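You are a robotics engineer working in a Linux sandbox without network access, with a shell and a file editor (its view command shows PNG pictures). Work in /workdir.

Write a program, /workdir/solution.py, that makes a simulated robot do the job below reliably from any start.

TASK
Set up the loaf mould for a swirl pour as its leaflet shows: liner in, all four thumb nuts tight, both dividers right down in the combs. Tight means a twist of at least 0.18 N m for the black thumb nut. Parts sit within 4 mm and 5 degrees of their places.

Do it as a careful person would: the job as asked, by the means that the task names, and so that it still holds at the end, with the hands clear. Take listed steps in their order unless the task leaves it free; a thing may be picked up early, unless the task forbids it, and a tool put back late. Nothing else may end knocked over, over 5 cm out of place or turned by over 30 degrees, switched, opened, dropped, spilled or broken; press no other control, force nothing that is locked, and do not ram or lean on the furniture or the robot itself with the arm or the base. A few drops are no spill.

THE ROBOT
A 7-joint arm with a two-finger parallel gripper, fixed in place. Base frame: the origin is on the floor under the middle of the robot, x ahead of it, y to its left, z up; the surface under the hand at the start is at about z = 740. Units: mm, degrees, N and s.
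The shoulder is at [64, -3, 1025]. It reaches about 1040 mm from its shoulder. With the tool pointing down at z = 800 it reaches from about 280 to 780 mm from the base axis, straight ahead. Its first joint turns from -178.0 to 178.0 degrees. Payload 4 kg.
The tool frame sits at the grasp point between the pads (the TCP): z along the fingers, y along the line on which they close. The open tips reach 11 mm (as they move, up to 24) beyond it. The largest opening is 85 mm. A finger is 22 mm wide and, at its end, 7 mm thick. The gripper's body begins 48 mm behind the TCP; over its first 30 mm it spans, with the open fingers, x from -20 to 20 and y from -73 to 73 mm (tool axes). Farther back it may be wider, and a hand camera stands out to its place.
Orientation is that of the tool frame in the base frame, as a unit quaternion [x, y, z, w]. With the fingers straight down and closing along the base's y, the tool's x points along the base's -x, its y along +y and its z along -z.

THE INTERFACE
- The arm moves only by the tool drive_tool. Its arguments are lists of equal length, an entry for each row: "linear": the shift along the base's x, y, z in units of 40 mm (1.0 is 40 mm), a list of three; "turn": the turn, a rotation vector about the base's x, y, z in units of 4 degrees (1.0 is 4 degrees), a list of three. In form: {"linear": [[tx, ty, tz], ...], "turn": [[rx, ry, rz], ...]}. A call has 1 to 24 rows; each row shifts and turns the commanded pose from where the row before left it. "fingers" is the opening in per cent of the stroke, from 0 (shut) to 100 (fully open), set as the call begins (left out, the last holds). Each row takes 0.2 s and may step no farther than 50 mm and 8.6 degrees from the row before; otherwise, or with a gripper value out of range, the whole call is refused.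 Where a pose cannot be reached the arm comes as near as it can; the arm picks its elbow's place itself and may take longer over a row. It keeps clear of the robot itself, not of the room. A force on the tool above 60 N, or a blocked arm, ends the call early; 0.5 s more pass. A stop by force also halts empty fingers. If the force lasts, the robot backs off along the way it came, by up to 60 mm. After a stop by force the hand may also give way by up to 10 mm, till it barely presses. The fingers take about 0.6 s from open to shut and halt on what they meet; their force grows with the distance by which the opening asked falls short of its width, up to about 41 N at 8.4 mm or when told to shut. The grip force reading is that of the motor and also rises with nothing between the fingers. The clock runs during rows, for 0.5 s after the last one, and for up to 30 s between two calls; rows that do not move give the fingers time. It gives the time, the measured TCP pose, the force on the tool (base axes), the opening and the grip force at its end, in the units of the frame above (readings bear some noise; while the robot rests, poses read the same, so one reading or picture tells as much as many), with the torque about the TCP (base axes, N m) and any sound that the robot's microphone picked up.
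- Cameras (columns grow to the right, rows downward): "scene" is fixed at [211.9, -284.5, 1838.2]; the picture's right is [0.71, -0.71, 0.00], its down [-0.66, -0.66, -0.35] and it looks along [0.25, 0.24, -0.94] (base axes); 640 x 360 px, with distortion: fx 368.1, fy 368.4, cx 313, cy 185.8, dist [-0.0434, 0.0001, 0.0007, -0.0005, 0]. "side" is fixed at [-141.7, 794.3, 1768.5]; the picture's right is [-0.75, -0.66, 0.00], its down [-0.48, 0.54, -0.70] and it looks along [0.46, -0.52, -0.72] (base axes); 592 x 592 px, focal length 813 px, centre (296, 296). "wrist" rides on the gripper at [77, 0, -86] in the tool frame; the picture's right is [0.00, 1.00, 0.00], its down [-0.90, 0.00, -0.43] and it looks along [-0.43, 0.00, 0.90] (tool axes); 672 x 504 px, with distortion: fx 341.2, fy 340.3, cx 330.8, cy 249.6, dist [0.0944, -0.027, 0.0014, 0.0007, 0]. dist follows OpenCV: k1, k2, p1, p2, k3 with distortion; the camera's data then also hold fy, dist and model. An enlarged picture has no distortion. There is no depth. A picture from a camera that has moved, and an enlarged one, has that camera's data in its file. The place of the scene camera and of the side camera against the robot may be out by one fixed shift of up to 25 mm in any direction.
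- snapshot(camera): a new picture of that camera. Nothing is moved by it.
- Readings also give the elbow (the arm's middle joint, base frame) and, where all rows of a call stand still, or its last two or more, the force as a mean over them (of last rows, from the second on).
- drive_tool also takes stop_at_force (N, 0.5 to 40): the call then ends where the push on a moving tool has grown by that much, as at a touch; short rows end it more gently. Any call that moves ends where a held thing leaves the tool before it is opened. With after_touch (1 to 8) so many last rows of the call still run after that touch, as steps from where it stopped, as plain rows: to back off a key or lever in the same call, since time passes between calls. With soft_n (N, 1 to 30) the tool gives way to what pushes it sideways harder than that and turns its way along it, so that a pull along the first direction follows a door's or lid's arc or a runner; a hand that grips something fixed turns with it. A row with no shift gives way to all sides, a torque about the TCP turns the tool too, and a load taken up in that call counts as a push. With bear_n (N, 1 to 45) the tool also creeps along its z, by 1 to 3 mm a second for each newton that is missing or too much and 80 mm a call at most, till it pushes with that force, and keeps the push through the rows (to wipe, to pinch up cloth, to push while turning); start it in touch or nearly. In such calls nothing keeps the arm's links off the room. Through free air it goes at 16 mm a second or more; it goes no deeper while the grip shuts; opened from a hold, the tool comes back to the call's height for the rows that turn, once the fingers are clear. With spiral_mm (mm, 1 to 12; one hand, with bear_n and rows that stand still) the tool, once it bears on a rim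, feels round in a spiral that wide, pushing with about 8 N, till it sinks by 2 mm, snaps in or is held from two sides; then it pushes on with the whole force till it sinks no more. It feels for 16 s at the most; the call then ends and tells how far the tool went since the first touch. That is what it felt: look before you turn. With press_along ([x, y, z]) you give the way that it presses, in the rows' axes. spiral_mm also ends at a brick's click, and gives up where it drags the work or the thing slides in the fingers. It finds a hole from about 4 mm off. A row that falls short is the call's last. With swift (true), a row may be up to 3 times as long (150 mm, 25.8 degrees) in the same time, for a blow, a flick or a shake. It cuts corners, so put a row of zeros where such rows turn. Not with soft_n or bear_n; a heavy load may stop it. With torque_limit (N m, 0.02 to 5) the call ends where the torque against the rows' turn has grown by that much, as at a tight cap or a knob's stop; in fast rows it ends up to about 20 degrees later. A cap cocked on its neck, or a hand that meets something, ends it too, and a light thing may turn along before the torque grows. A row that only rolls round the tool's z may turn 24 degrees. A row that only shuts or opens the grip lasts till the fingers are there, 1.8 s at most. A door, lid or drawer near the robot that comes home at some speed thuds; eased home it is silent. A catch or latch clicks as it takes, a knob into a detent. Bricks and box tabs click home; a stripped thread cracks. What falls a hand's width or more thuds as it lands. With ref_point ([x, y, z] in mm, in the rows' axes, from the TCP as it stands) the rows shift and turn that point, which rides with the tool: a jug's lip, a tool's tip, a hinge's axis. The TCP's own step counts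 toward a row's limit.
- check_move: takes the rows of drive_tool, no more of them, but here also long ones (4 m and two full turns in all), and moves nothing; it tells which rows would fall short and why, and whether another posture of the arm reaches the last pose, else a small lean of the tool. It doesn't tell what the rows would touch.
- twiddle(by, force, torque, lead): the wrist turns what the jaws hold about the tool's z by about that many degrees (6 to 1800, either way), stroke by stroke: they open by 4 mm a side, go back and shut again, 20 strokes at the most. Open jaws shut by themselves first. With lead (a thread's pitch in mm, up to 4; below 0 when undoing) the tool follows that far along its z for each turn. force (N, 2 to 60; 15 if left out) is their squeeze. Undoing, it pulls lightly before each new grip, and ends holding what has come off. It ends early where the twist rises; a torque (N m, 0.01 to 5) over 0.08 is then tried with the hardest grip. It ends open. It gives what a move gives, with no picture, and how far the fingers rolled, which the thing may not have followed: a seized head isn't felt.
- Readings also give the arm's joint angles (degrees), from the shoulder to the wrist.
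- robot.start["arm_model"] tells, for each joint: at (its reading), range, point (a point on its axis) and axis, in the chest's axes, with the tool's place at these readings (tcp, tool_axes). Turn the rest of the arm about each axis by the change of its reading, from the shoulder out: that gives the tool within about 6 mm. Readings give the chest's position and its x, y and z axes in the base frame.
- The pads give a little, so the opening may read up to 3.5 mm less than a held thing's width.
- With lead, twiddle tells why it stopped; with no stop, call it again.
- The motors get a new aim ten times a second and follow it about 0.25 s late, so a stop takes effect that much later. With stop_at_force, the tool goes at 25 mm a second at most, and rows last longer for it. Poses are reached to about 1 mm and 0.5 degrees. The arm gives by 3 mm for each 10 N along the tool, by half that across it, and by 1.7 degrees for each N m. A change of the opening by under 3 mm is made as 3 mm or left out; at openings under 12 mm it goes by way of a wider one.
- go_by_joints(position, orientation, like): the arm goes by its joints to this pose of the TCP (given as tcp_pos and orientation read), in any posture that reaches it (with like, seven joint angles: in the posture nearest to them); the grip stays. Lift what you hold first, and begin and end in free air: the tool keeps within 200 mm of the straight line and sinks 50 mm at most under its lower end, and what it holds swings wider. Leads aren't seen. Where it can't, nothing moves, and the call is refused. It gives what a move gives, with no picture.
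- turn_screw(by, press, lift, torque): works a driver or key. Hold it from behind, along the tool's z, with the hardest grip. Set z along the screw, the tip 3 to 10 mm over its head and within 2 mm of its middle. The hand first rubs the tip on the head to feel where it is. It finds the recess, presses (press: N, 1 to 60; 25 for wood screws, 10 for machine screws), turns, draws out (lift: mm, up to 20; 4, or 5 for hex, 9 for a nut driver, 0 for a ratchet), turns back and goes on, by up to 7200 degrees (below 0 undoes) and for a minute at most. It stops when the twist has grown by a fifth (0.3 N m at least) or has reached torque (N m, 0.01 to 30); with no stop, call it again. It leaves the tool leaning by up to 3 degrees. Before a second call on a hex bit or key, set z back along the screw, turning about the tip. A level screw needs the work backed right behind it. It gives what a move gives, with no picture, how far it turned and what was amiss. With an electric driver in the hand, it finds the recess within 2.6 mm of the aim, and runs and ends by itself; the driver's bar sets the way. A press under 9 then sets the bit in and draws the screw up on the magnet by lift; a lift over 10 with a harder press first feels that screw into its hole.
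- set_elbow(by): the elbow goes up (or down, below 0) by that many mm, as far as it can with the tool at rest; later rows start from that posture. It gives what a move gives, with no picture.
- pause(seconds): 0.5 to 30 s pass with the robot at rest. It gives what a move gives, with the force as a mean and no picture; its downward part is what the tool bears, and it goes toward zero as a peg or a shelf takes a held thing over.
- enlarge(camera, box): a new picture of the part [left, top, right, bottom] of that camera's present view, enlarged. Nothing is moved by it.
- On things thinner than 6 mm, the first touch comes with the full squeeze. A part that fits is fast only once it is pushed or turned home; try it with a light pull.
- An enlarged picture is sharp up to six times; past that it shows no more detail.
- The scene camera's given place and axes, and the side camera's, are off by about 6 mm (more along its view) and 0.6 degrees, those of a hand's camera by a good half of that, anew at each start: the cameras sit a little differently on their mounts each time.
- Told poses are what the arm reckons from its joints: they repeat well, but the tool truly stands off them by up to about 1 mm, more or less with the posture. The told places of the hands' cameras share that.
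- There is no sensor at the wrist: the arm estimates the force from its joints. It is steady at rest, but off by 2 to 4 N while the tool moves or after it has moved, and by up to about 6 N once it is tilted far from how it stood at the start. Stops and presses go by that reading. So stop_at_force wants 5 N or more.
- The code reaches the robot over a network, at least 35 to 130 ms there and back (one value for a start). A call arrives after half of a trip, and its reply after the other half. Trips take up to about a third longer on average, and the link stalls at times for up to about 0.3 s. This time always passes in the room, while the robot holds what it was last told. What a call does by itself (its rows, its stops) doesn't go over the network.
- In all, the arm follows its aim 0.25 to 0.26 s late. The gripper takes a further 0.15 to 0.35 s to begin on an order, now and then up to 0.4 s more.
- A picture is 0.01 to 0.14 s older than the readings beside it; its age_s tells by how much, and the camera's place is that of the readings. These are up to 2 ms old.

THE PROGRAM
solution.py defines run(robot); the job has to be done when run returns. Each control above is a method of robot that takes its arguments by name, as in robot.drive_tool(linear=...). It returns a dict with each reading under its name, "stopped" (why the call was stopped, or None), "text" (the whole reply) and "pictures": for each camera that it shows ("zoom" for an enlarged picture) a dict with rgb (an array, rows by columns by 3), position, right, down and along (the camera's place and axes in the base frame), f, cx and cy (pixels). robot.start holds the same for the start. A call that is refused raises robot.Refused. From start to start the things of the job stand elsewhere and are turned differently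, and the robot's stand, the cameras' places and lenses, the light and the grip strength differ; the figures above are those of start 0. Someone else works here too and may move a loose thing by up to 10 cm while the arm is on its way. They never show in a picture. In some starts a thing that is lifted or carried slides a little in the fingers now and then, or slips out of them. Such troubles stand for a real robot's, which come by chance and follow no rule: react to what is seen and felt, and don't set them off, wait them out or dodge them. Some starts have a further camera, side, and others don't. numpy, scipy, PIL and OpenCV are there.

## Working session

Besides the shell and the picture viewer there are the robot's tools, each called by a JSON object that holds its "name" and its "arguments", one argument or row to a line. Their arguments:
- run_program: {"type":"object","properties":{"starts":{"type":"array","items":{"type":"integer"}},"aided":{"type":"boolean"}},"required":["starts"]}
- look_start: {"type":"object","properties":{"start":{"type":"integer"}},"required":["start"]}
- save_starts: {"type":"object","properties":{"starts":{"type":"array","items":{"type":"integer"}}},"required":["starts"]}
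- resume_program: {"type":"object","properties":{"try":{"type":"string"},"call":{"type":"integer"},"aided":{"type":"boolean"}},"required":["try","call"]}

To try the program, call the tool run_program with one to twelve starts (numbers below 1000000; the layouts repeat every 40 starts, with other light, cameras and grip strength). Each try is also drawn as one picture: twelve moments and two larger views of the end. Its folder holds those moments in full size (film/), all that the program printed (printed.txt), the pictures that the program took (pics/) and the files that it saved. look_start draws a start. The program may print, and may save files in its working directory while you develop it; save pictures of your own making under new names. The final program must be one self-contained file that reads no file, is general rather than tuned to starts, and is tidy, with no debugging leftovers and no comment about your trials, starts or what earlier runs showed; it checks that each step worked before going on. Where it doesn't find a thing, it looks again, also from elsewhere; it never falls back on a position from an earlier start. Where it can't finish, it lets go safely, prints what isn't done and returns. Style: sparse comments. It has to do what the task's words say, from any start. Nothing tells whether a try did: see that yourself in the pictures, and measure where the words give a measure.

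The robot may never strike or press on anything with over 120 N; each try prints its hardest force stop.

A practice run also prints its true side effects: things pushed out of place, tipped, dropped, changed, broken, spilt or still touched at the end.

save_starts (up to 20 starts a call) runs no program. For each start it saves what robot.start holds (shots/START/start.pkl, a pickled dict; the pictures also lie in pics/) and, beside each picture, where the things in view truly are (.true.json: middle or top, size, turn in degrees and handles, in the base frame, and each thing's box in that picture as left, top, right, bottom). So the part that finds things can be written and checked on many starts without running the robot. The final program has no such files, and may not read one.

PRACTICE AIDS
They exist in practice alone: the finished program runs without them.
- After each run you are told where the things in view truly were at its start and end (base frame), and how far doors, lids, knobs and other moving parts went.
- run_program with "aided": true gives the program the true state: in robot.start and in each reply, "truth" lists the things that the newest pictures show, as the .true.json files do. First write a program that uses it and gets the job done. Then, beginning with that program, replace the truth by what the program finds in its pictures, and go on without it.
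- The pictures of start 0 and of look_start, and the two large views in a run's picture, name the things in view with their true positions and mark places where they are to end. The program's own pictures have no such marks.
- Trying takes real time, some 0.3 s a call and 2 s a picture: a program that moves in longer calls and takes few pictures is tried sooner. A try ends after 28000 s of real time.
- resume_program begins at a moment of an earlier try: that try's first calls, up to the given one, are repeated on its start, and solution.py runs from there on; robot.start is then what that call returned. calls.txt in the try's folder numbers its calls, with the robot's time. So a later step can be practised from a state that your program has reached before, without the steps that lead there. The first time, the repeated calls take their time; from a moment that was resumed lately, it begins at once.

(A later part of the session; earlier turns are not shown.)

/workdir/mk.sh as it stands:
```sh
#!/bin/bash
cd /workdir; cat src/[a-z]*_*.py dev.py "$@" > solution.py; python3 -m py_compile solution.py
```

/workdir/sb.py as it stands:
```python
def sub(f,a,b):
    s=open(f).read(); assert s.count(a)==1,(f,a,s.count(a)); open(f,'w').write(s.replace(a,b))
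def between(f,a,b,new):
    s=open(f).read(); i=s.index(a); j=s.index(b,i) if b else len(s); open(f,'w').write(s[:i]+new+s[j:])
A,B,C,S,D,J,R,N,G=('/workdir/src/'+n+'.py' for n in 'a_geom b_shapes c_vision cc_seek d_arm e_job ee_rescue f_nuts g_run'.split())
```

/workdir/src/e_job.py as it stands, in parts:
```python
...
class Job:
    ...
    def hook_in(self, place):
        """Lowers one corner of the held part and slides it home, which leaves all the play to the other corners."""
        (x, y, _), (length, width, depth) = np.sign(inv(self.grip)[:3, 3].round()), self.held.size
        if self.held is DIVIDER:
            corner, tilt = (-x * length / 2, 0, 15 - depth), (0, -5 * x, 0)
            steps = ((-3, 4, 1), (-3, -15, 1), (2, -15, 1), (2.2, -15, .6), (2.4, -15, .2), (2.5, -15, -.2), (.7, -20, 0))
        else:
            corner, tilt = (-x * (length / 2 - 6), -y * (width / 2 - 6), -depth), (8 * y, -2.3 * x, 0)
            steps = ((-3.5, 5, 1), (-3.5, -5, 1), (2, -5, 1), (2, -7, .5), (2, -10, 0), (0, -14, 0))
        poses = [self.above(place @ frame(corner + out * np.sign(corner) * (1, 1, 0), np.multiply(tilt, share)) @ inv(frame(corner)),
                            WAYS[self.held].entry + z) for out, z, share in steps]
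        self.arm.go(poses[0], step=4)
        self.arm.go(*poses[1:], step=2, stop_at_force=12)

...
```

```bash
cd /workdir && cat src/c_vision.py src/cc_seek.py
```

```text
# ---------------------------------------------------------------- seeing

MOUNT = shift(76.85, 0, -86.35) @ ry(-25.51) @ rz(90)
ROUNDING = 0.5
WIDTHS = (6, 3, 2, 1.5)


def told_pose(picture):
    T = frame(picture['position'])
    axes = np.c_[picture['right'], picture['down'], picture['along']]
    T[:3, :3] = Rotation.from_matrix(axes).as_matrix()
    return T


def hidden(points, eye, solids):
    """Which points lie behind any of the solids (pose, boxes, margin) as seen from the eye."""
    out = np.zeros(len(points), bool)
    for T, boxes, margin in solids:
        origin = apply(inv(T), eye)
        ray = (apply(inv(T), points) - origin)[:, None]
        ray = np.where(abs(ray) < 1e-9, 1e-9, ray)
        a, b = (boxes[:, 0] - margin - origin) / ray, (boxes[:, 1] + margin - origin) / ray
        enter, leave = np.minimum(a, b).max(2), np.maximum(a, b).min(2)
        out |= ((enter < leave) & (enter < 1) & (leave > 0)).any(1)
    return out


class View:
    """A picture of the hand camera; `mend` is the camera's true pose against its told one."""

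    def __init__(self, picture, gap, mend):
        self.rgb = np.asarray(picture['rgb'])
        self.told = told_pose(picture)
        self.hand = self.told @ inv(MOUNT)
        self.cam = self.told @ mend
        self.f = np.array([picture['f'], picture.get('fy', picture['f'])])
        self.centre = np.array([picture['cx'], picture['cy']]) - 0.5
        self.dist = np.asarray(picture.get('dist', np.zeros(5)), float)
        self.gap = gap

    def from_hand(self):
        view = copy.copy(self)
        view.cam, view.hand = inv(self.hand) @ self.cam, SAME
        return view

    def colours(self, pixels):
        flat = pixels.reshape(len(pixels), -1, 2).astype(np.float32)
        rgb = cv2.remap(self.rgb.astype(np.float32), flat, None, cv2.INTER_LINEAR, borderMode=cv2.BORDER_REPLICATE)
        return rgb.reshape(*pixels.shape[:-1], 3)

    def project(self, points, cam=None):
        q = apply(inv(self.cam if cam is None else cam), points)
        z = np.maximum(q[..., 2], 1e-3)
        x, y = q[..., 0] / z, q[..., 1] / z
        k1, k2, p1, p2, k3 = self.dist
        r2 = np.minimum(x * x + y * y, 2)
        g = 1 + r2 * (k1 + r2 * (k2 + r2 * k3))
        return np.stack([x * g + 2 * p1 * x * y + p2 * (r2 + 2 * x * x),
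                         y * g + p1 * (r2 + 2 * y * y) + 2 * p2 * x * y], -1) * self.f + self.centre

    def inside(self, pixels, border):
        return ((pixels >= border) & (pixels <= np.array(self.rgb.shape[1::-1]) - 1 - border)).all(-1)

    def hand_mask(self, margin=1.5):
        mask = np.zeros(self.rgb.shape[:2], np.uint8)
        for lo, hi in hand_boxes(self.gap):
            steps = np.linspace(lo - margin, hi + margin, 5).T
            points = apply(self.hand, np.stack(np.meshgrid(*steps), -1).reshape(-1, 3))
            ahead = apply(inv(self.cam), points)[:, 2] > 10
            if ahead.sum() > 2:
                cv2.fillConvexPoly(mask, cv2.convexHull(self.project(points[ahead]).astype(np.int32)), 1)
        return mask

    def thrown_on(self, grid, margin):
        """The colours at a grid of points, and where neither the hand nor the picture's rim is within the margin."""
        pixel = self.project(grid).astype(np.float32)
        free = cv2.remap(1 - self.hand_mask(), pixel, None, cv2.INTER_NEAREST)
        return self.colours(pixel), cv2.erode(free, np.ones((margin, margin)))

    def outline(self, shape, T, solids):
        """Which of the shape's points show, their pixels, and the way their edges run there."""
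        points, eye = apply(T, shape.points), self.cam[:3, 3]
        pixel = self.project(points)
        tangent = unit(self.project(apply(T, shape.points + 0.3 * shape.along)) - pixel)
        seen = self.inside(pixel, 4) & shape.facing(apply(inv(T), eye))
        seen[seen] = ~hidden(points[seen], eye, solids + [(T, shape.boxes, -0.3 - shape.bevel)])
        return seen, pixel, tangent

    def edges(self, shape, T, width, solids):
        """Seeks the shape's outline within `width` px of where T puts it."""
        seen, pixel, tangent = self.outline(shape, T, solids + [(self.hand, hand_boxes(self.gap), 1.5)])
        normal = tangent[:, ::-1] * (1, -1)
        per_mm = ((self.project(apply(T, shape.points + 0.3 * shape.out)) - pixel) * normal).sum(1) / 0.3
        normal *= (np.where(per_mm < 0, -1, 1) * np.hypot(1, ROUNDING * per_mm))[:, None]
        steps = np.arange(-width - 2.5, width + 2.6, 0.25)
        grid = (pixel[:, None, None] + steps[:, None, None] * normal[:, None, None]
                + np.arange(-1.5, 2)[:, None] * tangent[:, None, None])
        profile = self.colours(grid).mean(2) @ shape.mixes.T
        fall = (-4 * gaussian_filter1d(profile, 2.5, axis=1, order=1)).max(2)
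        peak = (fall >= np.roll(fall, 1, 1)) & (fall > np.roll(fall, -1, 1)) & (abs(steps) <= width) & (fall > 5)
        worth = np.where(peak, np.sqrt(np.clip(fall, 0, 40)) * np.exp(-0.5 * (steps / width) ** 2), 0)
        best, row = np.clip(worth.argmax(1), 1, len(steps) - 2), np.arange(len(pixel))
        a, b, c = (fall[row, best + k] for k in (-1, 0, 1))
        offset = steps[best] + 0.125 * (a - c) / np.minimum(a - 2 * b + c, -1e-6)
        return seen, seen & peak.any(1), pixel + normal * offset[:, None], unit(normal) / norm(normal)[:, None]


def solve(misfit, x, mean, sigma, scale):
    """Robust Gauss-Newton steps on pixel misfits under a Gaussian prior."""
    for _ in range(4):
        r = misfit(x)
        J = np.stack([(misfit(x + 0.01 * e) - r) / 0.01 for e in np.eye(len(x))], 1)
        weight = 1 / (1 + (r / scale) ** 2) ** 2 / max(scale, 0.5) ** 2
        H = J.T @ (J * weight[:, None]) + np.diag(1 / sigma ** 2)
        x = x - np.linalg.solve(H, J.T @ (weight * r) + (x - mean) / sigma ** 2)
    return x, np.sqrt(np.diag(np.linalg.inv(H)))


class Fit:
    """Pose T of a rigid group of (shape, relative pose), fitted to its edges in some views."""

    def __init__(self, group, T, views, sigma, solids=(), widths=WIDTHS):
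        sigma, x = np.array(sigma, float), np.zeros(6)
        for width in widths:
            now, self.marks, seen, met = T @ frame(x[:3], x[3:]), [], [], []
            for i, (shape, rel) in enumerate(group):
                others = list(solids) + [(now @ r, s.boxes, -0.2) for k, (s, r) in enumerate(group) if k != i]
                for view in views:
                    visible, found, pixel, normal = view.edges(shape, now @ rel, width, others)
                    self.marks.append((view, apply(rel, shape.points[found]), pixel[found], normal[found]))
                    seen += list(shape.edge[visible] + 100 * i)
                    met += list(shape.edge[found] + 100 * i)

            def misfit(x):
                pose = T @ frame(x[:3], x[3:])
                return np.concatenate([((view.project(apply(pose, points)) - pixel) * normal).sum(1)
                                       for view, points, pixel, normal in self.marks])

            x, self.sigma = solve(misfit, x, np.zeros(6), sigma, width / 2.5)
        self.T = T @ frame(x[:3], x[3:])
        hit = np.array(met, int)[abs(misfit(x)) < 0.8]
        self.seen, self.share = len(seen), len(hit) / max(len(seen), 1)
        self.worth = len(hit) - len(seen) / 2
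        self.by_edge = np.mean([np.mean(hit == e) * len(hit) / seen.count(e) for e in set(seen)]) if len(hit) else 0.0


def level_grid(z, centre, radius, cell):
    steps = np.arange(-radius, radius, cell)
    return np.stack(np.meshgrid(centre[0] + steps, centre[1] + steps, [z]), -1)[:, :, 0]


def flat_slopes(views, mix, grid):
    """Edge directions of the views, thrown onto a level grid and averaged."""
    total, count = np.zeros(grid.shape[:2] + (2,), np.float32), np.zeros(grid.shape[:2], np.float32)
    for view in views:
        rgb, valid = view.thrown_on(grid, 5)
        slope = np.stack(np.gradient(cv2.GaussianBlur(rgb @ mix, (0, 0), 0.9))[::-1], -1)
        total += slope / (norm(slope) + 8)[..., None] * valid[..., None]
        count += valid
    return total / np.maximum(count, 1)[..., None]


def dark_spots(views, centre, radius):
    """Places on the table where at least two views show a dark spot of a nut's size, the clearest first."""
    grid = level_grid(TABLE_Z + 17, centre, radius, 2)
    least, count = np.full(grid.shape[:2], 9.0), np.zeros(grid.shape[:2])
    for view in views:
        rgb, valid = view.thrown_on(grid, 17)
        light = np.log(cv2.GaussianBlur(rgb.max(2), (0, 0), 2) + 10)
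        around = np.sort([np.roll(light, np.rint(step).astype(int), (0, 1)) for step in ring(12.5)], 0)[1]
        least = np.where(valid, np.minimum(least, around - cv2.GaussianBlur(light, (0, 0), 2)), least)
        count += valid
    least = cv2.GaussianBlur(np.where((count > 1) & (norm(grid[..., :2] - centre) < radius - 26), least, 0), (0, 0), 1.5)
    peaks = (least == cv2.dilate(least, np.ones((15, 15)))) & (least > 0.25)
    DBG[:] = [least, np.sort(-least[peaks])]
    return list(grid[peaks][np.argsort(-least[peaks])])


def search(shape, views, z, centre, radius, yaws, count=4, cell=1.5):
    """The best few level poses of the shape with its top at z, as (score, pose)."""
    half = int(norm(shape.points).max() / cell) + 2
    grid = level_grid(z, centre, radius + half * cell, cell)
    slopes = flat_slopes(views, shape.mixes[0], grid)
    size = len(slopes) - 2 * half
    along_x, along_y = slopes[..., 0].copy(), slopes[..., 1].copy()
    best, best_yaw = np.full((size, size), -1.0), np.zeros((size, size))
    for yaw in yaws:
        cells = np.rint(apply(rz(yaw), shape.points)[:, :2] / cell).astype(int) + half
        outward = apply(rz(yaw), shape.out)
        score = np.zeros((size, size), np.float32)
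        for edge in range(shape.edge[-1] + 1):
            members = np.flatnonzero(shape.edge == edge)
            across = cv2.addWeighted(along_x, -outward[members[0], 0], along_y, -outward[members[0], 1], 0)
            for i, j in cells[members]:
                score += across[j:j + size, i:i + size]
        best_yaw[score > best] = yaw
        best = np.maximum(best, score)
    found = []
    for _ in range(count):
        j, i = np.unravel_index(best.argmax(), best.shape)
        pose = frame(grid[j + half, i + half]) @ rz(best_yaw[j, i])
        found.append((best[j, i] / len(shape.points), pose))
        local = apply(inv(pose), grid[half:half + size, half:half + size])
        best[(abs(local[..., 0]) < shape.size[0] * 0.6) & (abs(local[..., 1]) < max(shape.size[1] * 0.6, 12))] = -1
    return found


def edge_windows(view, point, reach):
    """Sharp edges round a point in eight directions, as a window for each pixel: every second one within `reach`."""
    half = int(norm(view.project(point + 22 * view.cam[:3, 0]) - view.project(point))) + 2 * reach
    corner = np.rint(view.project(point)) - half
    patch = view.colours(corner + np.stack(np.meshgrid(*[np.arange(2 * half)] * 2), -1))
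    down, right = np.gradient(cv2.GaussianBlur(patch, (0, 0), 0.9), axis=(0, 1))
    full = np.hypot(norm(down), norm(right)) + 1e-3
    sharp = np.maximum(full - cv2.GaussianBlur(full, (0, 0), 2.5), 0)
    maps = [(norm(down * np.cos(a) - right * np.sin(a)) / full) ** 6 * sharp / (sharp + 3)
            for a in np.arange(8) * np.pi / 8]
    maps = np.array([cv2.GaussianBlur(cv2.dilate(m, np.ones((3, 3))), (0, 0), 1.2) for m in maps])
    return sliding_window_view(maps, (2 * reach + 1,) * 2, (1, 2))[..., ::2, ::2], corner + reach


def edge_maps(view, margin=1.5):
    """How clearly an edge runs through each pixel in each of eight directions, from 0 to 1; NaN on the hand."""
    down, right = np.gradient(cv2.GaussianBlur(view.rgb.astype(np.float32), (0, 0), 0.9), axis=(0, 1))
    full, maps = np.hypot(norm(down), norm(right)) + 1e-3, []
    for a in np.arange(8) * np.pi / 8:
        slope = full * (norm(down * np.cos(a) - right * np.sin(a)) / full) ** 6
        sharp = np.maximum(slope - cv2.GaussianBlur(slope, (0, 0), 2.5), 0)
        maps.append(cv2.GaussianBlur(cv2.dilate(sharp / (sharp + 3), np.ones((3, 3))), (0, 0), 0.8))
    return np.where(view.hand_mask(margin), np.nan, maps).astype(np.float32)


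def evidence(view, maps, points, along):
    """The maps' values where edges through these points would show, or NaN, and the edges' lengths in px."""
    pixel = view.project(points)
    tangent = view.project(points + along) - pixel
    way = np.rint(np.arctan2(tangent[..., 1], tangent[..., 0]) * 8 / np.pi).astype(int) % 8
    inside = view.inside(pixel, 2)
    i, j = np.moveaxis(np.rint(pixel * inside[..., None]).astype(int), -1, 0)
    return np.where(inside, maps[way, j, i], np.nan), norm(tangent)


def support(wire, poses, view, maps, par, marks=slice(None)):
    """For each pose, by how much the edges that would show are clearer than `par`."""
    turns, places = poses[:, :3, :3], poses[:, None, :3, 3]
    sight = unit((view.cam[:3, 3] - places) @ turns - wire.points[marks])
    shows = np.einsum('nmk,mfk->nmf', sight, wire.faces[marks]).max(2) > 0.03
    turned = [vectors[marks] @ turns.transpose(0, 2, 1) for vectors in (wire.points, wire.along)]
    value, length = evidence(view, maps, turned[0] + places, turned[1])
    return np.nansum((value - par) * shows * np.minimum(length * wire.spacing[marks], 4), 1)


def slide_of(wire, grip, views, slides):
    """Where a slab has slid to in the jaws, by those of its edges that stay put between views from the hand."""
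    maps = np.min([edge_maps(view, -3) for view in views], 0)
    ahead = apply(grip, wire.points)[:, 0] > -45
    corners = ahead & (abs(wire.along[:, 1]) > 0.9)
    shifts = np.array([[shift(x, 0, z) for x in slides[0]] for z in slides[1]])
    poses, costs = [], []
    for pitch in slides[2]:
        tried = shifts @ ry(pitch) @ grip
        cost = 0.5 * (norm(shifts[..., :3, 3]) + abs(pitch))
        worth = support(wire, tried.reshape(-1, 4, 4), views[0], maps, 0.2, corners).reshape(cost.shape) - cost
        best = np.arange(len(tried)), worth.argmax(1)
        poses.append(tried[best])
        costs.append(cost[best])
    poses = np.array([shift(0, y, 0) @ rx(roll) for y in (-.4, 0, .4) for roll in (-.5, 0, .5)])[:, None] @ np.concatenate(poses)
    worth = np.array([support(wire, some, views[0], maps, 0.3, ahead) - np.concatenate(costs) for some in poses])
    DBG[:] = [worth.max(), maps]
    return poses[np.unravel_index(worth.argmax(), worth.shape)]


def search_nut(views, point, spread):
    """The fit of a nut that lies any way up with its middle within `spread` of the point."""
    shifts = np.stack(np.meshgrid(*[np.arange(-s, s + 0.1, 0.7) for s in spread]), -1).reshape(-1, 3)
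    tables = []
    for view in views:
        moves = np.rint((view.project(point + shifts) - view.project(point)) / 2).astype(int)
        reach = abs(moves).max()
        tables.append((view, moves + reach, *edge_windows(view, point, 2 * reach)))
    found = []
    for tilt in np.arange(0, 181, 10):
        for yaw in np.linspace(0, 360, 1 + int(44 * np.sin(np.radians(tilt))), endpoint=False):
            T = frame(point) @ rz(yaw) @ ry(tilt) @ shift(0, 0, 6)
            score = np.zeros(len(shifts))
            for view, moves, windows, corner in tables:
                seen, pixel, tangent = view.outline(NUT, T, [])
                i, j = np.rint(pixel[seen] - corner).astype(int).T
                way = np.rint(np.arctan2(*tangent[seen].T[::-1]) * 8 / np.pi).astype(int) % 8
                score += (windows[way, j, i].sum(0) - 0.2 * len(way))[moves[:, 1], moves[:, 0]]
            found.append((score.max(), frame(shifts[score.argmax()]) @ T))
    best = []
    for _, T in sorted(found, key=lambda f: -f[0]):
        if len(best) < 4 and all(T[:3, 2] @ other[:3, 2] < 0.9 for other in best):
            best.append(T)
    fits = [Fit([(NUT, SAME)], T @ rz(spin), views, (1.5, 1.5, 1.5, 5, 5, 8), widths=(5, 3, 2, 2))
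            for T in best for spin in (0, 10, 20)]
    DBG[:] = fits
    return max(fits, key=lambda fit: fit.worth)
DBG = []


def calibrate(views, base):
    """The camera's mounting error and the base's pose, from views of the bare base."""
    x = np.zeros(12)
    sigma = np.array([20, 20, 20, 0.1, 0.1, 5, 4, 4, 5, 0.5, 0.5, 0.5])
    for width in (14, 8, 4, 2, 1.5):
        marks, seen = [], 0
        for view in views:
            view.cam = view.told @ frame(x[6:9], x[9:])
            visible, found, pixel, normal = view.edges(BASE, base @ frame(x[:3], x[3:6]), width, [])
            marks.append((view, BASE.points[found], pixel[found], normal[found]))
            seen += visible.sum()

        def misfit(x):
            pose, mend = base @ frame(x[:3], x[3:6]), frame(x[6:9], x[9:])
            return np.concatenate([((view.project(apply(pose, points), view.told @ mend) - pixel) * normal).sum(1)
                                   for view, points, pixel, normal in marks])

        x, _ = solve(misfit, x, np.zeros(12), sigma, width / 2.5)
    return frame(x[6:9], x[9:]), base @ frame(x[:3], x[3:6]), (abs(misfit(x)) < 0.8).sum() / max(seen, 1)


HUES = {LONG: ((.01, .04), (.16, .25)), SHORT: ((.01, .04), (.16, .25)), LINER: ((.05, -.7), (.6, -.06)),
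        COMB: ((.2, -.08), (.9, .09)), DIVIDER: ((-.04, -.05), (.045, .07))}


def hue_mask(view, shape):
    """Where the picture has the shape's colour, by its shares of red over green and of green over blue."""
    rgb = cv2.GaussianBlur(view.rgb.astype(np.float32), (0, 0), 1) + 3
    hue, (least, most) = -np.diff(rgb) / rgb.sum(2, keepdims=True), HUES[shape]
    return ((hue > least) & (hue < most)).all(2).astype(np.uint8)


def picture_edges(view, mask):
    """The straight edges within a picture's mask, each as the rays to its two ends."""
    lines = []
    for mix, offset in (((.4, .4, .2), 0), ((.7, -.7, 0), 100)):
        grey = np.clip(cv2.GaussianBlur(view.rgb @ np.float32(mix), (0, 0), 0.7) + offset, 0, 255).astype(np.uint8)
        found = cv2.createLineSegmentDetector().detect(grey)[0]
        lines += [] if found is None else list(found.reshape(-1, 2, 2))
    lines = np.array(lines).reshape(-1, 2, 2)
    i, j = lines.mean(1).astype(int).T
    lines = lines[(norm(lines[:, 1] - lines[:, 0]) > 16) & (mask[j, i] > view.hand_mask(3)[j, i])]
    if not len(lines):
        return np.zeros((0, 2, 3))
    flat = cv2.undistortPoints(((lines - view.centre) / view.f).reshape(-1, 1, 2), np.eye(3), view.dist)
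    return np.dstack([flat.reshape(-1, 2, 2), np.ones((len(lines), 2))]) @ view.cam[:3, :3].T


def within(points, solids, margin):
    out = np.zeros(points.shape[:-1], bool)
    for T, boxes, *_ in solids:
        local = apply(inv(T), points)[..., None, :]
        out |= ((local > boxes[:, 0] - margin) & (local < boxes[:, 1] + margin)).all(-1).any(-1)
    return out


def edges_in_space(views, masks, maps, region, known, count=30):
    """The clearest straight edges (pairs of points) in the region that are no part of the known solids."""
    rays, edges, worths = list(map(picture_edges, views, masks)), [], []
    for i, j in itertools.combinations(range(len(views)), 2):
        eyes = views[i].cam[:3, 3], views[j].cam[:3, 3]
        m, n = (unit(np.cross(r[:, 0], r[:, 1])) for r in (rays[i], rays[j]))
        a, b = np.nonzero(abs(m @ n.T) < 0.99)
        ends = np.concatenate([eye + r * ((plane @ (other - eye))[:, None] / (r * plane[:, None]).sum(2))[..., None]
                               for eye, other, r, plane in ((*eyes, rays[i][a], n[b]), (*eyes[::-1], rays[j][b], m[a]))], 1)
        ends = ends[within(ends, [region], 0).all(1)]
        way = unit(ends[:, 1] - ends[:, 0])
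        reach = (ends * way[:, None]).sum(2)
        overlap = np.minimum(reach[:, 1], reach[:, 2:].max(1)) - np.maximum(reach[:, 0], reach[:, 2:].min(1))
        ends = np.take_along_axis(ends, reach.argsort(1)[:, [0, 3], None], 1)
        keep = (overlap > 12) & (np.ptp(reach, axis=1) < 300)
        points, way = np.linspace(ends[keep, 0], ends[keep, 1], 12, axis=1), way[keep]
        others = [evidence(views[k], maps[k], points, way[:, None])[0] for k in range(len(views)) if k not in (i, j)]
        worth = np.nansum(np.array(others) - 0.25, (0, 2)) * np.sqrt(overlap[keep])
        new = within(points, known, 2.5).mean(1) < 0.7
        edges += list(ends[keep][new])
        worths += list(worth[new])
    best = []
    for k in np.argsort(worths)[::-1]:
        if len(best) < count and worths[k] > 0 and all(min(abs(edges[k] - e).max(), abs(edges[k][::-1] - e).max()) > 5 for e in best):
            best.append(edges[k])
    return best


def poses_along(shape, ends):
    """The poses that lay an edge of the shape along this one, corner to corner."""
    way, length = unit(ends[1] - ends[0]), norm(ends[1] - ends[0])
    rolls, poses = np.array([rx(a) for a in range(0, 360, 3)]), []
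    for end, x in zip(ends, (way, -way)):
        y = unit(np.cross(x, (0.01, 0.02, 1)))
        corner = frame(end)
        corner[:3, :3] = np.c_[x, y, np.cross(x, y)]
        for a, b, m, _ in shape.wire.lines:
            if norm(b - a) > max(length - 6, 50):
                for start, along in ((a, unit(b - a)), (b, unit(a - b))):
                    own = frame(start)
                    own[:3, :3] = np.c_[along, m, np.cross(along, m)]
                    poses.append(corner @ rolls @ inv(own))
    return np.concatenate(poses) if poses else np.zeros((0, 4, 4))


def hue_share(shape, T, views, known):
    """How much of what would show of the shape has its colour."""
    steps = np.array([p for p in itertools.product((0, .15, .4, .6, .85, 1), repeat=3) if sum(u % 1 == 0 for u in p) == 1])
    points, hits = apply(T, np.concatenate([lo + (hi - lo) * steps for lo, hi in shape.boxes])), []
    for view in views:
        pixel = view.project(points)
        solids = known + [(T, shape.boxes, -0.1), (view.hand, hand_boxes(view.gap), 3)]
        i, j = pixel[view.inside(pixel, 2) & ~hidden(points, view.cam[:3, 3], solids)].astype(int).T
        hits += list(hue_mask(view, shape)[j, i])
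    return np.count_nonzero(hits) / max(len(hits), 20)


def fit_any_way(shape, T, views, solids, sigma=(4, 3, 3, 3, 2, 2)):
    """The fit of all the shape's edges near T; turned over only where that fits clearly better."""
    fits = [Fit([(shape.wire, SAME)], T @ flip, views, sigma, solids, (5, 3, 2, 1.5)) for flip in shape.flips]
    DBG[:] = fits
    return max(fits, key=lambda fit: fit.worth + 5 * (fit is fits[0]))


def search_any_way(shape, views, region, solids, possible):
    """Likely poses of the shape, lying any way up, along the edges that the known solids do not account for."""
    wire, masks = shape.wire, [cv2.dilate(hue_mask(view, shape), np.ones((7, 7))) for view in views]
    maps = [edge_maps(view) * mask for view, mask in zip(views, masks)]

    def best(poses, count, marks=slice(None)):
        worth = sum(support(wire, poses, view, m, 0.25, marks) for view, m in zip(views, maps))
        return poses[np.argsort(-worth)[:count]], worth.max()

    found, distinct = [], []
    for edge in edges_in_space(views, masks, maps, region, solids):
        poses = poses_along(shape, edge)
        poses = poses[possible(poses)] if len(poses) else poses
        if len(poses):
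            poses, _ = best(poses, 150, slice(None, None, len(wire.points) // 30))
            slides = np.array([frame(unit(edge[1] - edge[0]) * d) for d in np.arange(-60, 61, 2)])
            poses, worth = best((slides[:, None] @ best(poses, 4)[0]).reshape(-1, 4, 4), 1)
            found.append((worth, poses[0]))
    for _, T in sorted(found, key=lambda f: -f[0]):
        if all(norm(((T - other) @ shape.middle)[:3, 3]) > 6 for other in distinct):
            distinct.append(T)
    return distinct[:7]
```

```bash
cd /workdir && cat dev.py; echo ------; cat e17.py; echo -----; sed -n 235,262p old6/e_job.py; cat rl.sh lg.sh st.py
```

```text
import pickle, time, os, sys
np.set_printoptions(precision=2,suppress=True,linewidth=200)
_L=open('log.txt','w'); _T0=time.time(); _N=[0]; _V=[]
def log(*a):
    print(f'{time.time()-_T0:5.0f} #{_N[0]}',*a,file=_L); _L.flush()
def pz(T): return f'[{T[0,3]:.2f} {T[1,3]:.2f} {T[2,3]:.2f} y{yaw_of(T):.2f} t{tilt_of(T):.2f}]'
def p6(T): return f'{T[:3,3]}{turn_of(T)}'
class Spy:
    def __init__(s,r): s._r=r; s.start=r.start; s.Refused=r.Refused; s.truth=r.start.get('truth'); s.quiet=False
    def __getattr__(s,n):
        f=getattr(s._r,n)
        def g(**kw):
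            r=f(**kw); _N[0]+=1
            if 'truth' in r: s.truth=r['truth']
            if 'tcp_pos' in r and n not in('snapshot','enlarge'):
                k={a:b for a,b in kw.items() if a not in('linear','turn','position','orientation','like')}
                d=np.sum(kw['linear'],0)*40 if 'linear' in kw else ''
                extra=[l for l in r['text'].split('\n') if not l.startswith(('t:','tcp_pos','orientation','wrist_force','moment','finger_gap','grip_force','joint','elbow','chest'))]
                extra=[l for l in extra if not l.startswith('mean force')]
                if n!='pause' or extra: log('   .',n[:5],len(kw.get('linear',[])),d,k,'t',r['t'],'p',*r['tcp_pos'],'F',*r['wrist_force'],'M',*r['moment'],'g',r['finger_gap'],r['grip_force'],'j',*np.round(r['joint angles']).astype(int),*[e[:60] for e in extra])
            return r
        return g
_look=Arm.look
def look(s,box=None):
    v=_look(s,box); v.n=_N[0]
    pickle.dump({k:x for k,x in v.__dict__.items() if k!='rgb'},open(f'view{v.n:04d}.pkl','wb'))
    return v
Arm.look=look
SH={s.name:s for s in (BASE,LONG,SHORT,LINER,COMB,DIVIDER,NUT)}
def save(j,tag):
    st=dict(mend=j.arm.mend,bias=j.arm.bias,base=j.base,top=j.top,placed=[(s.name,T) for s,T in j.placed],held=j.held and j.held.name,grip=j.grip,n=_N[0],boards={s.name:T for s,T in j.boards.items()},source=j.source)
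    pickle.dump(st,open(f'st_{tag}.pkl','wb')); log('SAVE',tag,_N[0])
def restore(j,f):
    st=pickle.load(open(f,'rb')); j.arm.mend,j.arm.bias,j.base,j.grip=st['mend'],st['bias'],st['base'],st['grip']
    j.top=st.get('top',760.); j.boards={s:st['boards'][s.name] for s in (BOARD,RACK)}; j.source=st.get('source'); j.placed=[(SH[n],T) for n,T in st['placed']]; j.held=SH.get(st['held']); _N[0]=st['n']; j.arm.take(j.arm.reply)
def draw(fit,name,scale=2):
    ims={}
    for view,pts,pix,nor in fit.marks:
        im=ims.setdefault(id(view),cv2.resize(view.rgb[...,::-1],None,fx=scale,fy=scale,interpolation=cv2.INTER_CUBIC))
        q=view.project(apply(fit.T,pts)); r=((q-pix)*nor).sum(1)
        for a,e in zip(q,r): cv2.circle(im,tuple(np.rint(((a+.5)*scale-.5)*16).astype(int).tolist()),24,(0,255,0) if abs(e)<.8 else (0,0,255),-1,cv2.LINE_AA,4)
    for k,im in enumerate(ims.values()): cv2.imwrite(f'{name}_{k}.jpg',im)
def pf(f): return f'{pz(f.T)} sh{f.share:.2f}/{f.by_edge:.2f}/{f.seen} sg{f.sigma}'

NAMES={'long wall':'long mould','short wall':'short mould','liner':'liner','comb':'comb','divider':'divider','thumb nut':'nut'}
def held_truth(j,T,shape=None):
    shape=shape or j.held; tr=j.arm.robot.truth
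    if not tr: return ''
    th=tr['things'] if isinstance(tr,dict) else tr
    c=apply(T,(0,-14.5 if shape.name=='comb' else 0,-shape.size[2]/2))
    th=[x for x in th if NAMES[shape.name] in x['name']]
    if not th: return 'TRUTH none'
    x=min(th,key=lambda x:norm(np.array(x['centre'])-c))
    return f"TRUTH {np.round(T[:3,:3].T@(np.array(x['centre'])-c),1)} tilt {x['tilt']}/{tilt_of(T):.1f} yaw {x['yaw']}"
def resume(j,steps):
    if os.path.exists('/workdir/resume.pkl'):
        restore(j,'/workdir/resume.pkl'); n=len(j.placed)
        del steps[:{9:9,11:10,12:11}.get(n,n+1)]
------

CHANCE={LONG:.7,SHORT:.7,LINER:.7,COMB:.5,DIVIDER:.7}; LAST=7
_set_in=Job.set_in
def set_in(job,place):
    arm,shape,rng,n=job.arm,job.held,job.rng,len(job.placed)
    if n in job.dropped or rng.random()>CHANCE[shape]:
        job.dropped.add(n); return _set_in(job,place)
    job.dropped.add(n)
    T=job.over(place); z=CLEAR_Z+max(shape.size[2],25)
    up,over=[arm.drawn_in(at(P,(*P[:2,3],max(P[2,3],z)))) for P in (arm.pose,T)]
    poses=[arm.pose]
    for W in (up,over,T): poses+=arm.line(poses[-1],W,40)
    k=int(rng.integers(1,len(poses)) if rng.random()<.4 else rng.integers(1,min(5,len(poses))))
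    arm.rows(poses[1:k+1]); arm.least_gap=0
    arm.rows((poses[k+1:k+4]+[poses[-1]]*3)[:3],fingers=float(min(100,(arm.gap+12)/.85)))
    log('DROP',shape.name,k,len(poses)); raise Slipped
Job.set_in=set_in
def run(robot):
    robot=Spy(robot); job=Job(robot); job.dropped=set()
    job.rng=np.random.default_rng(int(abs(robot.start['pictures']['wrist']['rgb'].astype(int).sum())))
    steps=[job.survey,lambda:job.long_wall(-1),lambda:job.long_wall(1),lambda:job.short_wall(-1),lambda:job.short_wall(1),job.liner,lambda:job.comb(-1),lambda:job.comb(1),lambda:job.divider(-1),lambda:job.divider(1)][:LAST+1]
    resume(job,steps)
    try:
        for s in steps: s()
        log('ALL DONE')
    except (Trouble,Slipped) as e: log('TROUBLE',repr(e)); print(repr(e))
-----
        arm.go(self.above(ledge, self.height(place)))
        arm.go(self.above(ledge, way.entry - 10), stop_at_force=8, step=4)
        log('ledge', self.height(place) - way.entry)
        if arm.stopped:
            part = arm.pose @ self.grip
            part = part @ ry(np.degrees(np.arcsin(part[2, 0])))
            self.grip = inv(arm.pose) @ shift(0, 0, way.entry - self.height(place)) @ part
        arm.go(self.above(ledge, way.entry + 6))

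    def hook_in(self, place):
        """Lowers one corner of a divider into its comb and slides it home there, which leaves the other all the play."""
        end, entry = np.sign(self.grip[0, 0]), WAYS[DIVIDER].entry
        pivot = shift(end * DIVIDER.size[0] / 2, 0, 15 - DIVIDER.size[2])
        poses = [self.above(place @ shift(end * x, 0, 0) @ pivot @ ry(end * tilt) @ inv(pivot), entry + z)
                 for x, z, tilt in ((-3, 4, 5), (-3, -15, 5), (2, -15, 5), (2.2, -15, 3), (2.4, -15, 1),
                                    (2.5, -15, -1), (0.7, -20, 0))]
        self.arm.go(poses[0], step=4)
        self.arm.go(*poses[1:], step=2, stop_at_force=12)

    def set_in(self, place):
        arm, way = self.arm, WAYS[self.held]
        over_rods = ROD_TOP + 20 + self.held.size[2] - place[2, 3]
        for _ in range(4):
            self.travel(self.above(place, max(way.entry + 45, over_rods)))
            if not (self.check_mould([arm.look()], [(arm.pose @ self.grip, self.held.boxes, 4)]) if way.ledge else self.size_up()):
                self.find_mould()
                continue
            if way.ledge:
#!/bin/bash
# rescue log
for d in /workdir/runs/$1*/; do echo "== $d"; grep -E "${2:-DROP|SLIP|ASKEW|plan|closer|in hand|rest|down|TROUBLE|SAVE done|ALL DONE|stock|carried}" $d/log.txt | python3 -c "
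import sys,re,numpy as np
cur=''
for l in sys.stdin:
    l=re.sub(r'\s+',' ',l).replace('[ ','[').replace(' ]',']').strip()
    m=re.search(r'(DROP|SLIPPED) (\w+)',l)
    if m: cur=m[2]
    if 'SLIPPED' in l and prev.find('DROP')>=0: continue
    prev=l
    if 'carried' in l:
        a=[float(x) for x in re.findall(r'-?\d+\.?\d*',l.split('carried')[1])[:6]]
        if max(map(abs,a))<2.5: continue
    if 'stock' in l:
        e=re.search(r'TRUTH \[(.*?)\] tilt (\d+)',l)
        if e and max(abs(float(x)) for x in e[1].split())<3 and int(e[2])<3: continue
    l=re.sub(r'(\d\.\d)\d+',r'\1',l) if 'closer' in l or 'down' in l or 'rest' in l else l
    print(l.split(' ',1)[1][:${3:-190}])
"; done
#!/bin/bash
# lg.sh run [pattern-to-drop]
f=$(ls -d /workdir/runs/$1*/ | head -1)log.txt
grep -v "${2:-   \. }" $f | sed 's/^ *[0-9]* //; s/ sg\[[^]]*\]//' | cut -c1-${3:-230}
import sys,re,glob
for d in sorted(glob.glob(f'runs/{sys.argv[1]}_start*'),key=lambda s:int(s.split('start')[1])):
    out=[]; 
    for l in open(d+'/log.txt'):
        w=l.split()[2:]
        if not w: continue
        if w[0]=='hover' and w[1][0].isalpha(): out.append('|'+w[1][:2].upper())
        elif w[0]=='plan': out.append('|n')
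        elif w[0]=='lay': out.append('flip')
        elif w[0]=='height': out.append((w[1][0] if len(w)>2 else '')+f'{float(w[-1]):.0f}')
        elif w[0]=='placed':
            m=re.search(r'sh([\d.]+)',l); out.append('=' if float(m.group(1))>.6 else '=?'+m.group(1))
        elif w[0] in('SLIPPED','TROUBLE','REFUSED','ASKEW','DROP'): out.append(w[0])
        elif w[0]=='turned' and len(sys.argv)>2: out.append(f"t{w[2][1:]}:{float(w[3]):.0f}"+('!' if 'torque' in l else ''))
    print(d.split('start')[1],' '.join(out))
```

```bash
cd /workdir && python3 - <<'E'
from sb import *
sub(J,"corner, tilt = (-x * length / 2, 0, 15 - depth), (0, -5 * x, 0)","corner, tilt = (x * length / 2, 0, 15 - depth), (0, 5 * x, 0)")
E
ls resume.pkl 2>/dev/null; ./mk.sh && echo ok
```

```text
ok
```

{"name": "run_program", "arguments": {
  "starts": [104,105,106,107],
  "aided": true
}}

```text
start 104: the program ran to its end; ended at 1705 s after 692 calls; force stops 0; side effects: none; picture: runs/033_start104/film.png
truly, at the start (base frame, mm): grooved mould base middle [560.0, -65.0, 798.0], turned -82.0 degrees; purple mould liner middle [561.0, -322.0, 787.0], turned -92.0 degrees; long mould wall middle [550.0, 359.0, 789.0], turned -2.0 degrees; short mould wall middle [478.0, 168.0, 785.0], turned -92.0 degrees; red comb clamp middle [475.0, -417.0, 758.0], turned -92.0 degrees; swirl divider middle [546.0, 263.0, 801.0], turned -2.0 degrees; long mould wall middle [548.0, 309.0, 789.0], turned -2.0 degrees; short mould wall middle [608.0, 164.0, 785.0], turned -92.0 degrees; red comb clamp middle [641.0, -422.0, 758.0], turned -92.0 degrees; swirl divider middle [545.0, 218.0, 801.0], turned -2.0 degrees; black thumb nut middle [408.0, -514.0, 758.0], turned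 97.0 degrees; black thumb nut middle [521.0, -492.0, 758.0], turned -2.0 degrees; black thumb nut middle [605.0, -494.0, 758.0], turned 120.0 degrees; black thumb nut middle [695.0, -511.0, 758.0], turned 20.0 degrees; fittings board middle [559.0, -397.0, 745.0], turned -92.0 degrees
truly, at the end (base frame, mm): grooved mould base middle [559.0, -66.0, 798.0], turned -82.0 degrees; purple mould liner middle [558.0, -67.0, 796.0], turned -172.0 degrees; long mould wall middle [520.0, -72.0, 790.0], turned -82.0 degrees; short mould wall middle [577.0, -188.0, 794.0], turned -82.0 degrees; red comb clamp middle [576.0, -186.0, 836.0], turned 98.0 degrees; swirl divider middle [549.0, -68.0, 814.0], turned -82.0 degrees; long mould wall middle [598.0, -60.0, 790.0], turned 98.0 degrees; short mould wall middle [541.0, 56.0, 794.0], turned -81.0 degrees; red comb clamp middle [542.0, 53.0, 836.0], turned -82.0 degrees; swirl divider middle [566.0, -66.0, 814.0], turned -82.0 degrees; black thumb nut middle [483.0, 60.0, 850.0], turned 130.0 degrees; black thumb nut middle [598.0, 76.0, 850.0], turned -64.0 degrees; black thumb nut middle [521.0, -209.0, 850.0], turned 98.0 degrees; black thumb nut middle [636.0, -192.0, 850.0], turned -35.0 degrees; fittings board middle [559.0, -397.0, 745.0], turned -92.0 degrees
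The mould is set up.

start 105: the program ran to its end; ended at 538 s after 347 calls; force stops 0; side effects: none; picture: runs/033_start105/film.png
truly, at the start (base frame, mm): grooved mould base middle [511.0, -121.0, 798.0], turned -90.0 degrees; purple mould liner middle [522.0, -363.0, 787.0], turned -91.0 degrees; long mould wall middle [508.0, 302.0, 789.0], turned -2.0 degrees; short mould wall middle [436.0, 111.0, 785.0], turned -92.0 degrees; red comb clamp middle [438.0, -459.0, 758.0], turned -91.0 degrees; swirl divider middle [504.0, 205.0, 801.0], turned -2.0 degrees; long mould wall middle [506.0, 252.0, 789.0], turned -2.0 degrees; short mould wall middle [566.0, 107.0, 785.0], turned -92.0 degrees; red comb clamp middle [604.0, -461.0, 758.0], turned -91.0 degrees; swirl divider middle [503.0, 160.0, 801.0], turned -2.0 degrees; black thumb nut middle [408.0, -601.0, 747.0], turned 20.0 degrees; black thumb nut middle [459.0, -538.0, 758.0], turned -16.0 degrees; black thumb nut middle [526.0, -540.0, 758.0], turned -175.0 degrees; black thumb nut middle [632.0, -575.0, 749.0], turned -76.0 degrees; slotted parts board middle [504.0, 204.0, 753.0], turned -92.0 degrees; loaf mould leaflet middle [791.0, 133.0, 873.0], turned -87.0 degrees
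truly, at the end (base frame, mm): 
Stopped: row 1 steps farther than a row can; nothing moved. Not done: first two thumb nuts, last two thumb nuts, first divider, second divider.

start 106: the program ran to its end; ended at 1712 s after 694 calls; force stops 0; side effects: none; picture: runs/033_start106/film.png
truly, at the start (base frame, mm): grooved mould base middle [504.0, -131.0, 798.0], turned -96.0 degrees; purple mould liner middle [502.0, -375.0, 787.0], turned -90.0 degrees; long mould wall middle [518.0, 299.0, 789.0], turned -6.0 degrees; short mould wall middle [434.0, 114.0, 785.0], turned -96.0 degrees; red comb clamp middle [419.0, -473.0, 758.0], turned -90.0 degrees; swirl divider middle [509.0, 204.0, 801.0], turned -6.0 degrees; long mould wall middle [513.0, 250.0, 789.0], turned -6.0 degrees; short mould wall middle [563.0, 101.0, 785.0], turned -96.0 degrees; red comb clamp middle [585.0, -473.0, 758.0], turned -90.0 degrees; swirl divider middle [504.0, 159.0, 801.0], turned -6.0 degrees; black thumb nut middle [397.0, -547.0, 758.0], turned 0.0 degrees; black thumb nut middle [458.0, -553.0, 758.0], turned 134.0 degrees; black thumb nut middle [560.0, -587.0, 750.0], turned -7.0 degrees; black thumb nut middle [582.0, -537.0, 758.0], turned 88.0 degrees; slotted parts board middle [508.0, 202.0, 753.0], turned -96.0 degrees
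truly, at the end (base frame, mm): grooved mould base middle [503.0, -132.0, 798.0], turned -97.0 degrees; purple mould liner middle [505.0, -133.0, 796.0], turned 173.0 degrees; long mould wall middle [464.0, -127.0, 790.0], turned -97.0 degrees; short mould wall middle [488.0, -255.0, 794.0], turned -96.0 degrees; red comb clamp middle [490.0, -252.0, 836.0], turned 84.0 degrees; swirl divider middle [494.0, -130.0, 814.0], turned -97.0 degrees; long mould wall middle [543.0, -136.0, 790.0], turned 83.0 degrees; short mould wall middle [518.0, -9.0, 794.0], turned -96.0 degrees; red comb clamp middle [518.0, -12.0, 836.0], turned -97.0 degrees; swirl divider middle [510.0, -132.0, 814.0], turned -97.0 degrees; black thumb nut middle [462.0, 9.0, 850.0], turned 20.0 degrees; black thumb nut middle [577.0, -4.0, 850.0], turned 127.0 degrees; black thumb nut middle [545.0, -273.0, 850.0], turned -39.0 degrees; black thumb nut middle [430.0, -260.0, 850.0], turned 57.0 degrees; fittings board middle [502.0, -450.0, 745.0], turned -90.0 degrees
The mould is set up.

start 107: the program ran to its end; ended at 1723 s after 693 calls; force stops 0; side effects: none; picture: runs/033_start107/film.png
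truly, at the start (base frame, mm): grooved mould base middle [528.0, -78.0, 798.0], turned -92.0 degrees; purple mould liner middle [546.0, -326.0, 787.0], turned -87.0 degrees; long mould wall middle [555.0, 362.0, 789.0], turned 0.0 degrees; short mould wall middle [489.0, 169.0, 785.0], turned -90.0 degrees; red comb clamp middle [469.0, -428.0, 758.0], turned -87.0 degrees; swirl divider middle [554.0, 265.0, 801.0], turned 0.0 degrees; long mould wall middle [555.0, 312.0, 789.0], turned 0.0 degrees; short mould wall middle [619.0, 168.0, 785.0], turned -90.0 degrees; red comb clamp middle [662.0, -407.0, 758.0], turned -96.0 degrees; swirl divider middle [554.0, 220.0, 801.0], turned 0.0 degrees; black thumb nut middle [439.0, -513.0, 758.0], turned -10.0 degrees; black thumb nut middle [521.0, -499.0, 758.0], turned 3.0 degrees; black thumb nut middle [607.0, -521.0, 758.0], turned -140.0 degrees; black thumb nut middle [696.0, -509.0, 758.0], turned -111.0 degrees; fittings board middle [551.0, -401.0, 745.0], turned -87.0 degrees; carton leaflet middle [891.0, -300.0, 873.0], turned -90.0 degrees
truly, at the end (base frame, mm): grooved mould base middle [528.0, -78.0, 798.0], turned -92.0 degrees; purple mould liner middle [529.0, -79.0, 796.0], turned 178.0 degrees; long mould wall middle [488.0, -77.0, 790.0], turned -92.0 degrees; short mould wall middle [523.0, -202.0, 794.0], turned -92.0 degrees; red comb clamp middle [523.0, -199.0, 836.0], turned 88.0 degrees; swirl divider middle [518.0, -78.0, 814.0], turned -92.0 degrees; long mould wall middle [568.0, -79.0, 790.0], turned 88.0 degrees; short mould wall middle [533.0, 45.0, 794.0], turned -92.0 degrees; red comb clamp middle [533.0, 43.0, 836.0], turned -92.0 degrees; swirl divider middle [534.0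, -78.0, 813.0], turned -92.0 degrees; black thumb nut middle [476.0, 60.0, 850.0], turned 31.0 degrees; black thumb nut middle [592.0, 55.0, 850.0], turned -22.0 degrees; black thumb nut middle [465.0, -211.0, 850.0], turned -148.0 degrees; black thumb nut middle [580.0, -216.0, 850.0], turned -162.0 degrees; fittings board middle [551.0, -401.0, 745.0], turned -87.0 degrees
The mould is set up.
```

```bash
cd /workdir && python3 st.py 033 t && tail -25 runs/033_start105/log.txt | cut -c1-260
```

```text
104 |LO -0 = |LO -0 = |SH 0 = |SH -0 = |LI 9 = |CO 0 = |CO -0 = |n 7 t.1:950 t.1:890 t.1:140 |n 7 t.1:970 t.1:720 t.1:290 t.1:190! t.32:185! t.32:1! t.32:22! = |n 6 t.1:960 t.1:720 t.1:300 |n 7 t.1:980 t.1:710 t.1:290 t.1:197! t.32:221! t.32:0! t.32:1! = |DI -1 = |DI 3 p3 =
105 |LO -0 = |LO 0 = |SH 0 = |SH 2 p2 = |LI 9 = |CO 4 s-0 = |CO 6 s-2 = |n flip REFUSED REFUSED TROUBLE
106 |LO -0 = |LO -0 = |SH 5 p4 = |SH 1 = |LI 9 = |CO 0 = |CO -0 = |n 6 t.1:950 t.1:900 t.1:130 |n 14 s6 t.1:980 t.1:890 t.1:110 t.1:190! t.32:253! t.32:21! t.32:2! = |n 7 t.1:960 t.1:720 t.1:300 |n 6 t.1:980 t.1:900 t.1:100 t.1:198! t.32:171! t.32:1! t.32:21! = |DI 2 p2 = |DI 2 =
107 |LO 0 = |LO -0 = |SH 0 = |SH 0 = |LI 9 = |CO -1 = |CO 0 = |n 6 t.1:950 t.1:900 t.1:130 |n 7 t.1:970 t.1:900 t.1:110 t.1:191! t.32:186! t.32:1! t.32:11! = |n 6 t.1:960 t.1:890 t.1:130 |n 7 t.1:970 t.1:900 t.1:110 t.1:197! t.32:216! t.32:0! t.32:2! = |DI 3 p3 = |DI 3 p3 =
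  721 #323 plan [195. 135.   1.  -7.] 1.5 slant 46 [-74.  57.  -0.  91. -93.  33. -47.]
  724 #324    . drive 3 [ 0.    0.   87.03] {} t 498.5 p 307.1 -618.0 1000.7 F 0.8 -1.0 -0.3 M -0.06 0.04 -0.26 g 85.1 0.1 j -70 34 2 74 -7 48 14
  729 #325    . go_by 0  {} t 504.6 p 379.6 -585.8 1000.3 F -0.2 0.3 -0.3 M -0.35 -0.08 -0.19 g 85.1 0.1 j -74 34 3 87 -58 43 -90
  730 #326    . drive 6 [  -0.54    0.28 -210.88] {} t 506.3 p 378.4 -586.3 789.3 F 1.8 -0.8 0.3 M -0.11 0.21 -0.12 g 85.1 0.1 j -86 55 -14 93 -82 24 -50
  731 #327    . drive 1 [0. 0. 0.] {'fingers': 57.64705882352941} t 507.7 p 378.9 -585.9 789.0 F 1.7 -0.6 0.2 M -0.15 0.16 -0.13 g 49.3 0.1 j -85 55 -14 93 -82 24 -50
  733 #329 hover [-0.88  0.37 -0.33][-0.11  0.44  0.17] [409.94 -599.76 742.00 y-163.14 t179.87] sh0.96/0.97/68 sg[0.7  0.2  0.21 0.38 0.38 2.45]
  734 #330    . drive 1 [  9.89  -3.26 -10.83] {'fingers': 43.529411764705884} t 510.2 p 388.9 -589.0 778.2 F 0.5 0.1 -0.3 M -0.24 0.01 -0.05 g 37.1 0.2 j -85 57 -16 93 -85 22 -47
  735 #331    . drive 1 [  9.47  -4.73 -10.54] {'stop_at_force': 10} t 511.3 p 398.2 -594.0 767.7 F 0.2 -0.4 0.2 M -0.17 0.04 -0.03 g 37.1 0.0 j -84 59 -16 91 -86 22 -46
  737 #332    . drive 1 [0. 0. 0.] {'fingers': 0.0} t 512.5 p 398.2 -594.1 768.0 F 0.2 -0.3 0.5 M -0.18 0.03 -0.05 g 28.2 22.5 j -84 59 -16 91 -86 22 -46
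  739 #333    . drive 3 [ 0.  0. 30.] {} t 513.6 p 398.4 -593.8 798.1 F 1.4 -0.2 0.0 M -0.27 0.16 -0.21 g 28.2 23.5 j -83 55 -14 92 -81 23 -54
  742 #335 held [-0.28  0.13 -0.51][-0.14  0.37 -0.55] [409.83 -598.93 771.98 y-139.97 t179.86] sh1.00/1.00/56 sg[0.68 0.22 0.13 0.35 0.34 3.79] TRUTH [ 1.6 -1.4  2.5] tilt 180/179.9 yaw 20.0
  742 #335 lay slant 48 tilt 87 [-73.6   64.23  -0.    70.74 -44.54  74.42 137.69]
  746 #336    . drive 6 [  0.     0.   202.37] {} t 516.8 p 398.0 -593.7 1000.0 F -0.6 0.2 0.0 M -0.2 -0.09 -0.13 g 28.2 23.1 j -72 35 4 84 -57 43 -94
  747 #336 REFUSED it found no way there; nothing moved
  747 #336 REFUSED it found no way there; nothing moved
  755 #337    . drive 24 [ 2.91 87.64  0.09] {} t 522.4 p 401.5 -543.4 998.1 F -0.4 -1.4 0.5 M 0.07 -0.19 -0.01 g 28.2 22.9 j -65 68 -15 1 -1 118 -71 out of reach, approached as far as the arm can: row 15 (row 
  755 #337 TROUBLE row 1 steps farther than a row can; nothing moved
  761 #338    . drive 17 [  4.87 -51.56 -77.12] {} t 526.7 p 407.0 -595.0 921.2 F -0.2 -0.3 0.2 M -0.15 -0.04 -0.04 g 28.2 22.3 j -62 63 -12 26 11 91 -133
  764 #339    . drive 6 [   1.8    -4.14 -119.37] {} t 528.4 p 408.1 -599.1 802.1 F -0.9 -1.2 0.5 M 0.07 -0.17 0.05 g 28.2 22.7 j -64 67 -13 38 12 75 -135
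  764 #339 carried [ 0.69 -0.09 -0.28][ 0.07 -0.01  0.02] [ -60.   67.   -0.   37.   -0.   75. -130.] [-63.6, 67.3, -12.9, 37.9, 12.1, 75.1, -134.7]
  767 #340    . drive 17 [  0.7   -0.04 -65.27] {'stop_at_force': 10} t 530.9 p 408.0 -599.1 778.8 F -0.1 -1.3 0.5 M 0.2 -0.04 0.01 g 28.2 22.9 j -64 69 -12 39 12 73 -135 stopped in row 10: the force on the tool changed by as much 
  768 #341    . drive 1 [0. 0. 0.] {'fingers': 37.88235294117648} t 532.1 p 408.0 -599.1 778.7 F -0.3 -1.4 0.0 M 0.2 -0.08 -0.02 g 31.7 0.1 j -64 69 -12 39 12 73 -135
  769 #342    . drive 1 [0. 0. 0.] {'fingers': 47.88235294117648} t 533.2 p 407.9 -599.0 778.7 F 0.0 -1.8 -0.2 M 0.24 -0.03 -0.04 g 40.6 0.0 j -64 69 -12 39 12 73 -135
  770 #343    . drive 3 [-0.23  0.14 30.  ] {} t 534.4 p 408.0 -598.9 808.0 F 0.9 -1.3 -0.3 M 0.2 0.09 -0.14 g 40.6 0.0 j -63 67 -12 38 11 76 -134
  772 #344    . drive 14 [-16.68  28.77 192.17] {} t 537.7 p 390.2 -569.7 999.7 F 1.1 -1.1 -0.5 M 0.14 0.12 -0.12 g 40.6 0.1 j -62 56 -10 27 8 98 -133
```

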